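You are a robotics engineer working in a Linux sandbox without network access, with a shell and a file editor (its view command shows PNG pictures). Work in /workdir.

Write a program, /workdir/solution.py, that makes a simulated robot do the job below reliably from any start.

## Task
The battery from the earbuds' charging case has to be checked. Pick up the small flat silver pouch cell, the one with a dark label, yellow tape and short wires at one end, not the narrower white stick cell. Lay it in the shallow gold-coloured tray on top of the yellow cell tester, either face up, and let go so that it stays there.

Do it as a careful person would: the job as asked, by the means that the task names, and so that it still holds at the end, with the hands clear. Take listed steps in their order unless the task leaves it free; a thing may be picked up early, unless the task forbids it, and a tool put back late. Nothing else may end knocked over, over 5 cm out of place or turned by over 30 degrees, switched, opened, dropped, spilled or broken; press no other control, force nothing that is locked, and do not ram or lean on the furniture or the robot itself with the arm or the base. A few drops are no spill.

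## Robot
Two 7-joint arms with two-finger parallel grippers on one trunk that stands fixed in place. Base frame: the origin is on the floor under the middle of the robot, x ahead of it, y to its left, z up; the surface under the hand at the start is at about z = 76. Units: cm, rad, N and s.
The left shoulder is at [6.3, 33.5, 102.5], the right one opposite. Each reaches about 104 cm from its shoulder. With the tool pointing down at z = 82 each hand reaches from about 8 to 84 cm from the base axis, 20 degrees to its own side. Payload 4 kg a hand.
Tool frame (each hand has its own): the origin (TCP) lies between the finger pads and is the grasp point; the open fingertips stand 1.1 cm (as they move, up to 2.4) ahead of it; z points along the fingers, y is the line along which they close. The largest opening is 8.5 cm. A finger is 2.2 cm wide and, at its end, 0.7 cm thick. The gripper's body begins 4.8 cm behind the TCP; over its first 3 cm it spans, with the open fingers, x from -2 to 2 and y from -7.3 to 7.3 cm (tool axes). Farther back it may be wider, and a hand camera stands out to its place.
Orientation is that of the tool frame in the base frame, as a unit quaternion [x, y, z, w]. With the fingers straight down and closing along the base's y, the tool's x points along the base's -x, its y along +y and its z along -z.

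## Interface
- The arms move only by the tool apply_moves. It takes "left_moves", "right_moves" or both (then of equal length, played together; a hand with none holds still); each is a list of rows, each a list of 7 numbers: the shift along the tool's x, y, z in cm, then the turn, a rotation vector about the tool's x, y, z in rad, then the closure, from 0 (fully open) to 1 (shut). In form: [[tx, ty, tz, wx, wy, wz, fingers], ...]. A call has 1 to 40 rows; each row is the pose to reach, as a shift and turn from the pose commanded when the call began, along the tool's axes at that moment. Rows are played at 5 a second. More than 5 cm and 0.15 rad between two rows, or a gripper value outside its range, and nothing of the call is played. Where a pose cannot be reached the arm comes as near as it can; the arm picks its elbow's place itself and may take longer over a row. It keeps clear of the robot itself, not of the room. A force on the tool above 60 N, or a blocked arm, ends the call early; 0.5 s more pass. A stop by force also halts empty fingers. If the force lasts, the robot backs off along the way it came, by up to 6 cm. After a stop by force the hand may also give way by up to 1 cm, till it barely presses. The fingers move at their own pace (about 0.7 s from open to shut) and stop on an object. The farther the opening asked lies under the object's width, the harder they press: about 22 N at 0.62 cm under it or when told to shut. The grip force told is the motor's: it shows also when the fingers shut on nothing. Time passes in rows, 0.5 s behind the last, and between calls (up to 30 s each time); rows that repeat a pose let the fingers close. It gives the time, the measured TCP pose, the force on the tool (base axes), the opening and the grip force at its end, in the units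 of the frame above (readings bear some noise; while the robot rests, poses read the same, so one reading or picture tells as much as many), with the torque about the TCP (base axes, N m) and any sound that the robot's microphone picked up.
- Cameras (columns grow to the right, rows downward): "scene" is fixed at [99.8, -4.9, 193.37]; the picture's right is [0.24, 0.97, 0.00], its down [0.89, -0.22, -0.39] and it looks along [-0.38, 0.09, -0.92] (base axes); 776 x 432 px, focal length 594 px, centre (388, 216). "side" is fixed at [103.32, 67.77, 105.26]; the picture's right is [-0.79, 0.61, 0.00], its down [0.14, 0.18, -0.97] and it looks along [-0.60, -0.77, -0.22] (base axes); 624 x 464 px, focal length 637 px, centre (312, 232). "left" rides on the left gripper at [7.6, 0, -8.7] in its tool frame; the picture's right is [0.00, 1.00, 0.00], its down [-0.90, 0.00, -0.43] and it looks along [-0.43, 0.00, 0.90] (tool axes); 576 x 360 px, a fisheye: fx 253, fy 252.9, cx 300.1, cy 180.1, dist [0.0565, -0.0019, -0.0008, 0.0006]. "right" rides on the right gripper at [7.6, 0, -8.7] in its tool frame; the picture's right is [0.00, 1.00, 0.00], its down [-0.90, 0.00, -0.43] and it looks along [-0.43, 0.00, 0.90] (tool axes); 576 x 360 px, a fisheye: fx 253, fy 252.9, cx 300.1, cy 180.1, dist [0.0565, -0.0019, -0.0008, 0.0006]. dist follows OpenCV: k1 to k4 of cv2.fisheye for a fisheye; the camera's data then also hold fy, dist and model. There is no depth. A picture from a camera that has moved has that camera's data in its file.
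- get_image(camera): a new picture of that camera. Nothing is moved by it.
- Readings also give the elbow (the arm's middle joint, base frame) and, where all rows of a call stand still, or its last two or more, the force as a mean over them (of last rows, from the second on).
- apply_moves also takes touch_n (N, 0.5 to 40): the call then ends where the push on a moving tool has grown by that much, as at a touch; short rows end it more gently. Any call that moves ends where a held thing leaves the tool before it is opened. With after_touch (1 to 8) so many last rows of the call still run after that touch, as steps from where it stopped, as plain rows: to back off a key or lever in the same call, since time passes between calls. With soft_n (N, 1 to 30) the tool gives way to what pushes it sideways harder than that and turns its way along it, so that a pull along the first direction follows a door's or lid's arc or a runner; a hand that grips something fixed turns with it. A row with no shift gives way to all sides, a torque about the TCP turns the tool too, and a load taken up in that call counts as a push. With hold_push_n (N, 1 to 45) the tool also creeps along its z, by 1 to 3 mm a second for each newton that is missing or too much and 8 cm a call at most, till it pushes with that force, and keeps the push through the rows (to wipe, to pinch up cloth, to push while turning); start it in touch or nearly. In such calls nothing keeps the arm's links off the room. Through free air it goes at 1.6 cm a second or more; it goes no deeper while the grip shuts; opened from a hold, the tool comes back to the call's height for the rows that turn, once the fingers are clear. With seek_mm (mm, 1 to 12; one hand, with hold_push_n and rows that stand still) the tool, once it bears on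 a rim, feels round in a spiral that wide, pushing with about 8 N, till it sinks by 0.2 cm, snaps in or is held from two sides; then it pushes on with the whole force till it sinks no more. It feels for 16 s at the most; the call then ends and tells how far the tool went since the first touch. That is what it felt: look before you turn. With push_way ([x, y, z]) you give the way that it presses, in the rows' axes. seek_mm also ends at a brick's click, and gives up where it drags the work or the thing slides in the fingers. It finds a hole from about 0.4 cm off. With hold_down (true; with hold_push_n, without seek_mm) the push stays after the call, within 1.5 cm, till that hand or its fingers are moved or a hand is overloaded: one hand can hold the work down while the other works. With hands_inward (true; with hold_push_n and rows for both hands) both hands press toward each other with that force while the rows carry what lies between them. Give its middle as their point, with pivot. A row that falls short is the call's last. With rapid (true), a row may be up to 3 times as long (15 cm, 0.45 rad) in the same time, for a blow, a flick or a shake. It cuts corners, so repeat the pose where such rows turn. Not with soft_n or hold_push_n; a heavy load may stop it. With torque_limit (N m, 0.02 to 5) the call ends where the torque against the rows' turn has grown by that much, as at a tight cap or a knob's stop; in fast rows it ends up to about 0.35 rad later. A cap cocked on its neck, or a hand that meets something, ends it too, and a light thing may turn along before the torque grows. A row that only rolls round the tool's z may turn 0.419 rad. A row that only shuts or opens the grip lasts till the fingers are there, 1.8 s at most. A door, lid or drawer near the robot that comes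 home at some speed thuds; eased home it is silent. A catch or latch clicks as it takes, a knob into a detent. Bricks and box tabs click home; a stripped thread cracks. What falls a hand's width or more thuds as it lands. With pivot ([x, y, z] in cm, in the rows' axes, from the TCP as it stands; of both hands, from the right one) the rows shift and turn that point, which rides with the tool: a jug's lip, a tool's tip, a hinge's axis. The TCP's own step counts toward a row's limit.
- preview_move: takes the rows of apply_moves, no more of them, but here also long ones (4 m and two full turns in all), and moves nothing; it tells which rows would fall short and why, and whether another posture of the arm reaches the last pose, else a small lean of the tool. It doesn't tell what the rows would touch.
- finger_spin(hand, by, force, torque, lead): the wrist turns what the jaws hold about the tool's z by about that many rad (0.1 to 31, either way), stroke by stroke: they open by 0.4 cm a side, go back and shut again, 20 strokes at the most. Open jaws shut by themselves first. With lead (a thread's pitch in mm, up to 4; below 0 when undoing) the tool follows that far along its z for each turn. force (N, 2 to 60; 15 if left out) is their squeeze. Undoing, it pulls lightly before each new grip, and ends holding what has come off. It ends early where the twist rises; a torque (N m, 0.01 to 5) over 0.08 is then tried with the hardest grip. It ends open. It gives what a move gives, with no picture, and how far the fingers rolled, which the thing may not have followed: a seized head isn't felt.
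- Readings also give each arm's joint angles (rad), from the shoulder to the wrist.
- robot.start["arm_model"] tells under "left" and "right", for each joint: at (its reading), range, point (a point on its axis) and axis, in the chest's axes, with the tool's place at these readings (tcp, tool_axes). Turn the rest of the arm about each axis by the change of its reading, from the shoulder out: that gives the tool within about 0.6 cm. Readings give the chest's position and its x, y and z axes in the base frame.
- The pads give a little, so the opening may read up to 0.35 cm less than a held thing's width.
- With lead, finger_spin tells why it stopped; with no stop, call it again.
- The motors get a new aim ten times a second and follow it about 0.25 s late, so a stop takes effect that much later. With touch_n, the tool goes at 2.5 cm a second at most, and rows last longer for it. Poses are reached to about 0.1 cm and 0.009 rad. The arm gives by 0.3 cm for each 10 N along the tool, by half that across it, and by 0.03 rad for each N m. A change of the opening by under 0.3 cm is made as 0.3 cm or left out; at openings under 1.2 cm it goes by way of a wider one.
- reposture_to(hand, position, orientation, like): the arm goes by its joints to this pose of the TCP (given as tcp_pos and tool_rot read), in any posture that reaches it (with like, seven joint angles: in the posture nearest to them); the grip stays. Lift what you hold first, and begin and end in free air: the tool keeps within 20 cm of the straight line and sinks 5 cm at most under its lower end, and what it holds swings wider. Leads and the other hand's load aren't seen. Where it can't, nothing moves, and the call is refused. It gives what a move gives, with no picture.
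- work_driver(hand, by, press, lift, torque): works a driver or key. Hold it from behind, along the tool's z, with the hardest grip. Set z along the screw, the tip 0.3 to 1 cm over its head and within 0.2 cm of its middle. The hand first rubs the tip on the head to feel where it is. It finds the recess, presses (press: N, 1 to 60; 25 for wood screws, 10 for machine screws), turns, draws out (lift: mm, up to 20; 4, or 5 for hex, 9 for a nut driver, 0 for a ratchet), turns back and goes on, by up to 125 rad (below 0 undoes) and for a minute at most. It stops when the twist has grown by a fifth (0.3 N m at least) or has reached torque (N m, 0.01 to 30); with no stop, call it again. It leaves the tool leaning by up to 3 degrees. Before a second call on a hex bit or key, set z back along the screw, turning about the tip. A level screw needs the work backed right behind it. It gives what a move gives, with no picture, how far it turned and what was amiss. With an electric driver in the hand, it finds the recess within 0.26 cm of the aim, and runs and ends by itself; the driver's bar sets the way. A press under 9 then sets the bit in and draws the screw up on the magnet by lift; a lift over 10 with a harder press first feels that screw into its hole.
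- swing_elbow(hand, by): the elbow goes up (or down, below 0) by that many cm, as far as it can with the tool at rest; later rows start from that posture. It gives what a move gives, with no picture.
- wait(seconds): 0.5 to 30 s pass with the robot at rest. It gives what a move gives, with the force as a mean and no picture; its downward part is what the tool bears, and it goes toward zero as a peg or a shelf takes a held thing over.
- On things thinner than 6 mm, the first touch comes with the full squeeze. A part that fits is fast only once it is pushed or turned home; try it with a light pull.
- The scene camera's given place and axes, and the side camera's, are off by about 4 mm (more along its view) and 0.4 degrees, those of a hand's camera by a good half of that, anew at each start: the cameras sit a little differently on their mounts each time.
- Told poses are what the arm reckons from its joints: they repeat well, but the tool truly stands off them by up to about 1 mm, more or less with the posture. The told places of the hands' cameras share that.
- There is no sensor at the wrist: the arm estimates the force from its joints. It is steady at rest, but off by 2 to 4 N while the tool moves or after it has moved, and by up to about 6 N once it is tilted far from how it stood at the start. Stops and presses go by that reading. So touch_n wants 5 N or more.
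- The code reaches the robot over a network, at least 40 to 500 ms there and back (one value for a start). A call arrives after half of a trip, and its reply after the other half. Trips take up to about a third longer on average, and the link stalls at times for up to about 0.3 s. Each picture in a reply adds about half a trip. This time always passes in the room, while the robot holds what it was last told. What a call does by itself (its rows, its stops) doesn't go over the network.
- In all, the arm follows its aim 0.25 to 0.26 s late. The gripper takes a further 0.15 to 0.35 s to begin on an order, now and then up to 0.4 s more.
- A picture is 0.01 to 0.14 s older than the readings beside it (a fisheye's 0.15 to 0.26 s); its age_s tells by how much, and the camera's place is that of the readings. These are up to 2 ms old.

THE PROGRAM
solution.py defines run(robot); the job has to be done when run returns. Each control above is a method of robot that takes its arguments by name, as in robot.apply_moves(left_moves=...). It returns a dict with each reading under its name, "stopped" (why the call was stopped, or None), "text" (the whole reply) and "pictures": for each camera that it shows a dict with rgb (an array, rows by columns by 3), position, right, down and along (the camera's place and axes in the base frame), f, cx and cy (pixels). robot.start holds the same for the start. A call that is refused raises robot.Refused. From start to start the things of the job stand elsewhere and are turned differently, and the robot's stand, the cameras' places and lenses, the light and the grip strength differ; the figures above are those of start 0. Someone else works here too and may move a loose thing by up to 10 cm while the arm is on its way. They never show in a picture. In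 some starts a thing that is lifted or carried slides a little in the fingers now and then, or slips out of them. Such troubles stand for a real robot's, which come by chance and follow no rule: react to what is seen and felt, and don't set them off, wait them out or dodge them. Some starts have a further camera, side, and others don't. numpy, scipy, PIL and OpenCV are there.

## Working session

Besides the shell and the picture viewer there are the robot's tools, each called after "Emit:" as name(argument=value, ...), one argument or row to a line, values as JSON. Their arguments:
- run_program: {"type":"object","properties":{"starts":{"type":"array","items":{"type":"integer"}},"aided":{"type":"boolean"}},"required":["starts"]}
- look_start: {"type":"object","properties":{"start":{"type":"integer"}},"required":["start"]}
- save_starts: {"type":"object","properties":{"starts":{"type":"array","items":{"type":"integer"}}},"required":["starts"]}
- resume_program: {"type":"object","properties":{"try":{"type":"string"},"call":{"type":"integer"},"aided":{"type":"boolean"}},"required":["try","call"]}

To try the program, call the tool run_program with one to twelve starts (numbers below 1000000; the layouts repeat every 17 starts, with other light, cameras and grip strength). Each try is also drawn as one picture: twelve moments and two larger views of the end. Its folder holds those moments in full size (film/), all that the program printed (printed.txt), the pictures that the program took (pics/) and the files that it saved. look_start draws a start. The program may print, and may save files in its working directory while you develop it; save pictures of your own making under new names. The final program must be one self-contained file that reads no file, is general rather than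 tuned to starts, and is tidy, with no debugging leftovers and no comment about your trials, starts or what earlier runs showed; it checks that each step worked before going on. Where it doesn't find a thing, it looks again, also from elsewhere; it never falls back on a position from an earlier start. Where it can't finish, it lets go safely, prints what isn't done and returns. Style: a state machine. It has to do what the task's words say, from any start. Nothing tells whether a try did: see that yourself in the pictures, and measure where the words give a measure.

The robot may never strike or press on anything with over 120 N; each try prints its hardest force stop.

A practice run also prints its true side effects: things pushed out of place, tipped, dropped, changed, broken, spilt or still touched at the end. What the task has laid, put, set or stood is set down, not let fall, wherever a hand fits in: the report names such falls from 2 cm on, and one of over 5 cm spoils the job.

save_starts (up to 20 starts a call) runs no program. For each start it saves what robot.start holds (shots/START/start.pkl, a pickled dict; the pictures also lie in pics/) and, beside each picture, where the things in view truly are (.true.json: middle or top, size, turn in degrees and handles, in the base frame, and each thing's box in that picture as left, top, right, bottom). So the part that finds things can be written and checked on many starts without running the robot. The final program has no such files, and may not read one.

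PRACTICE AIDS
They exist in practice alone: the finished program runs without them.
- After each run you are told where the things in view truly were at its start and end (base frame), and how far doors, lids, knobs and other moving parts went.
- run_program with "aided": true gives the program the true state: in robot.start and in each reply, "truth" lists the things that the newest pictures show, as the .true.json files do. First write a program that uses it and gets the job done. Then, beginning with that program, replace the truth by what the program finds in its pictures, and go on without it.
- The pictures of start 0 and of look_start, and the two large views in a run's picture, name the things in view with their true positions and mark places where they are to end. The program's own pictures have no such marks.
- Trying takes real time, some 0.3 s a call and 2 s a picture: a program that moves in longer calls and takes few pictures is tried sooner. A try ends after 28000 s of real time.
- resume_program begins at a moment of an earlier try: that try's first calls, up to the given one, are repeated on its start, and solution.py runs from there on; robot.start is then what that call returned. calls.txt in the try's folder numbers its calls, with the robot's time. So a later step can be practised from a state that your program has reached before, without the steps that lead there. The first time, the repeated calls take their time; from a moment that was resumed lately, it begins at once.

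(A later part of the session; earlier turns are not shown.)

View /tmp/ends.png

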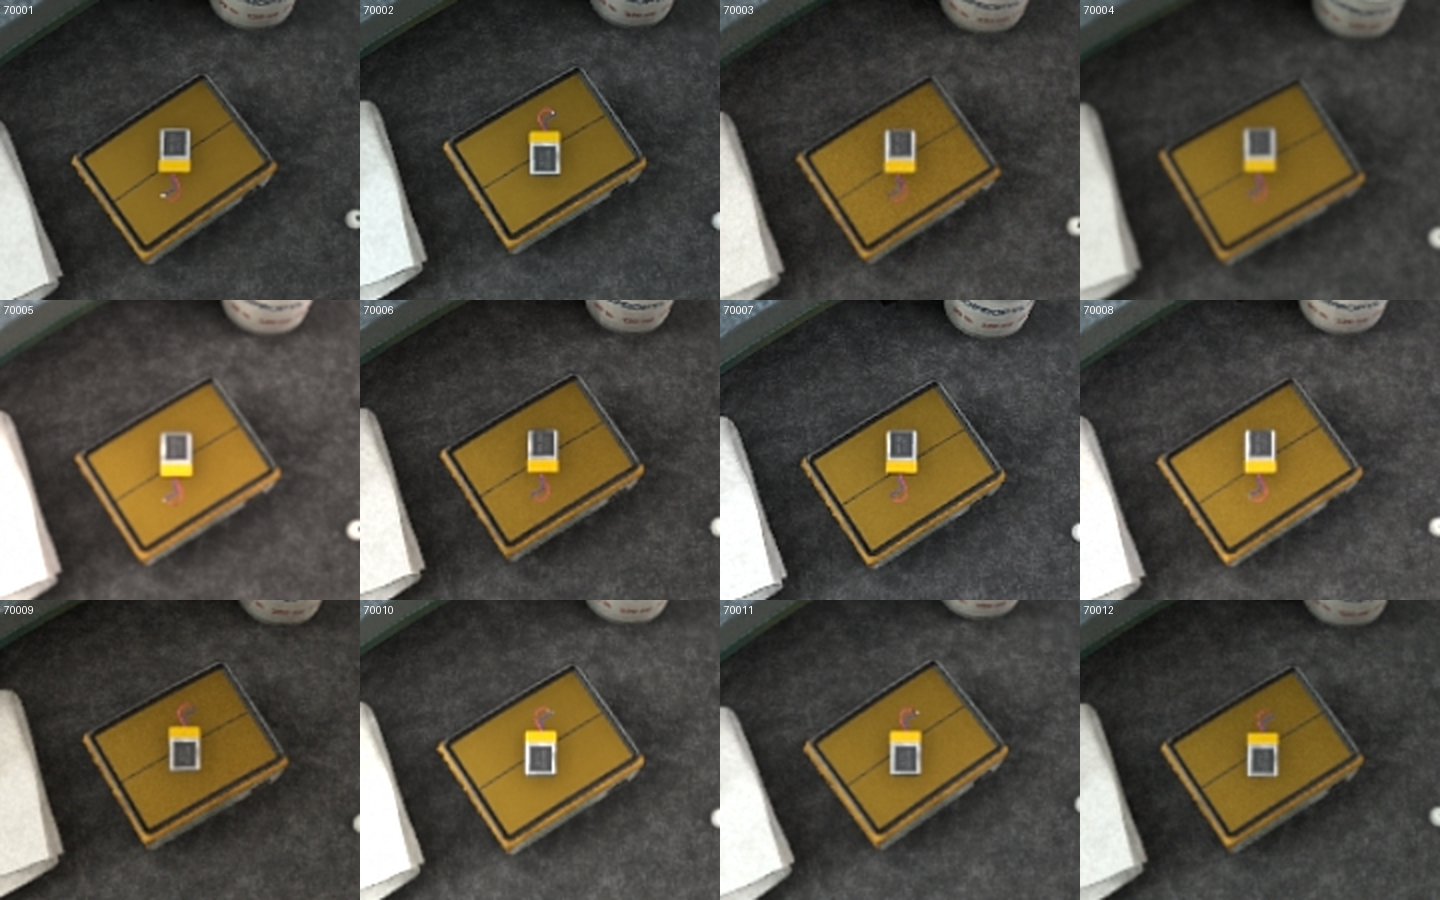

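View /tmp/two.png

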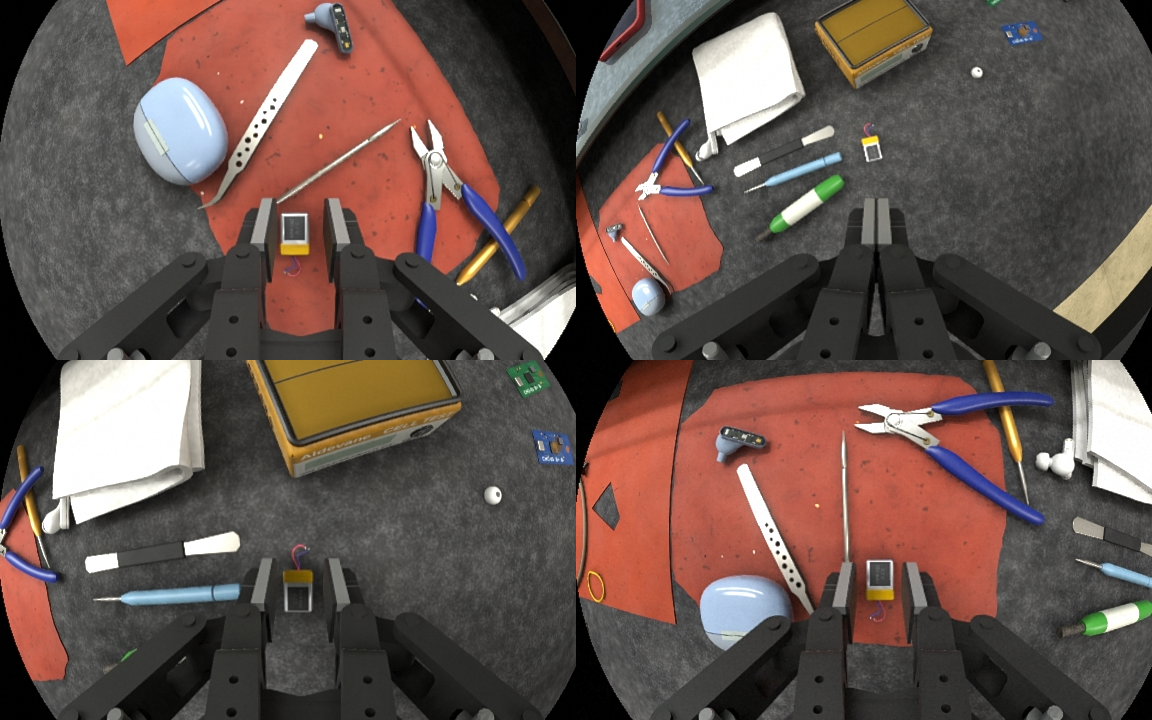

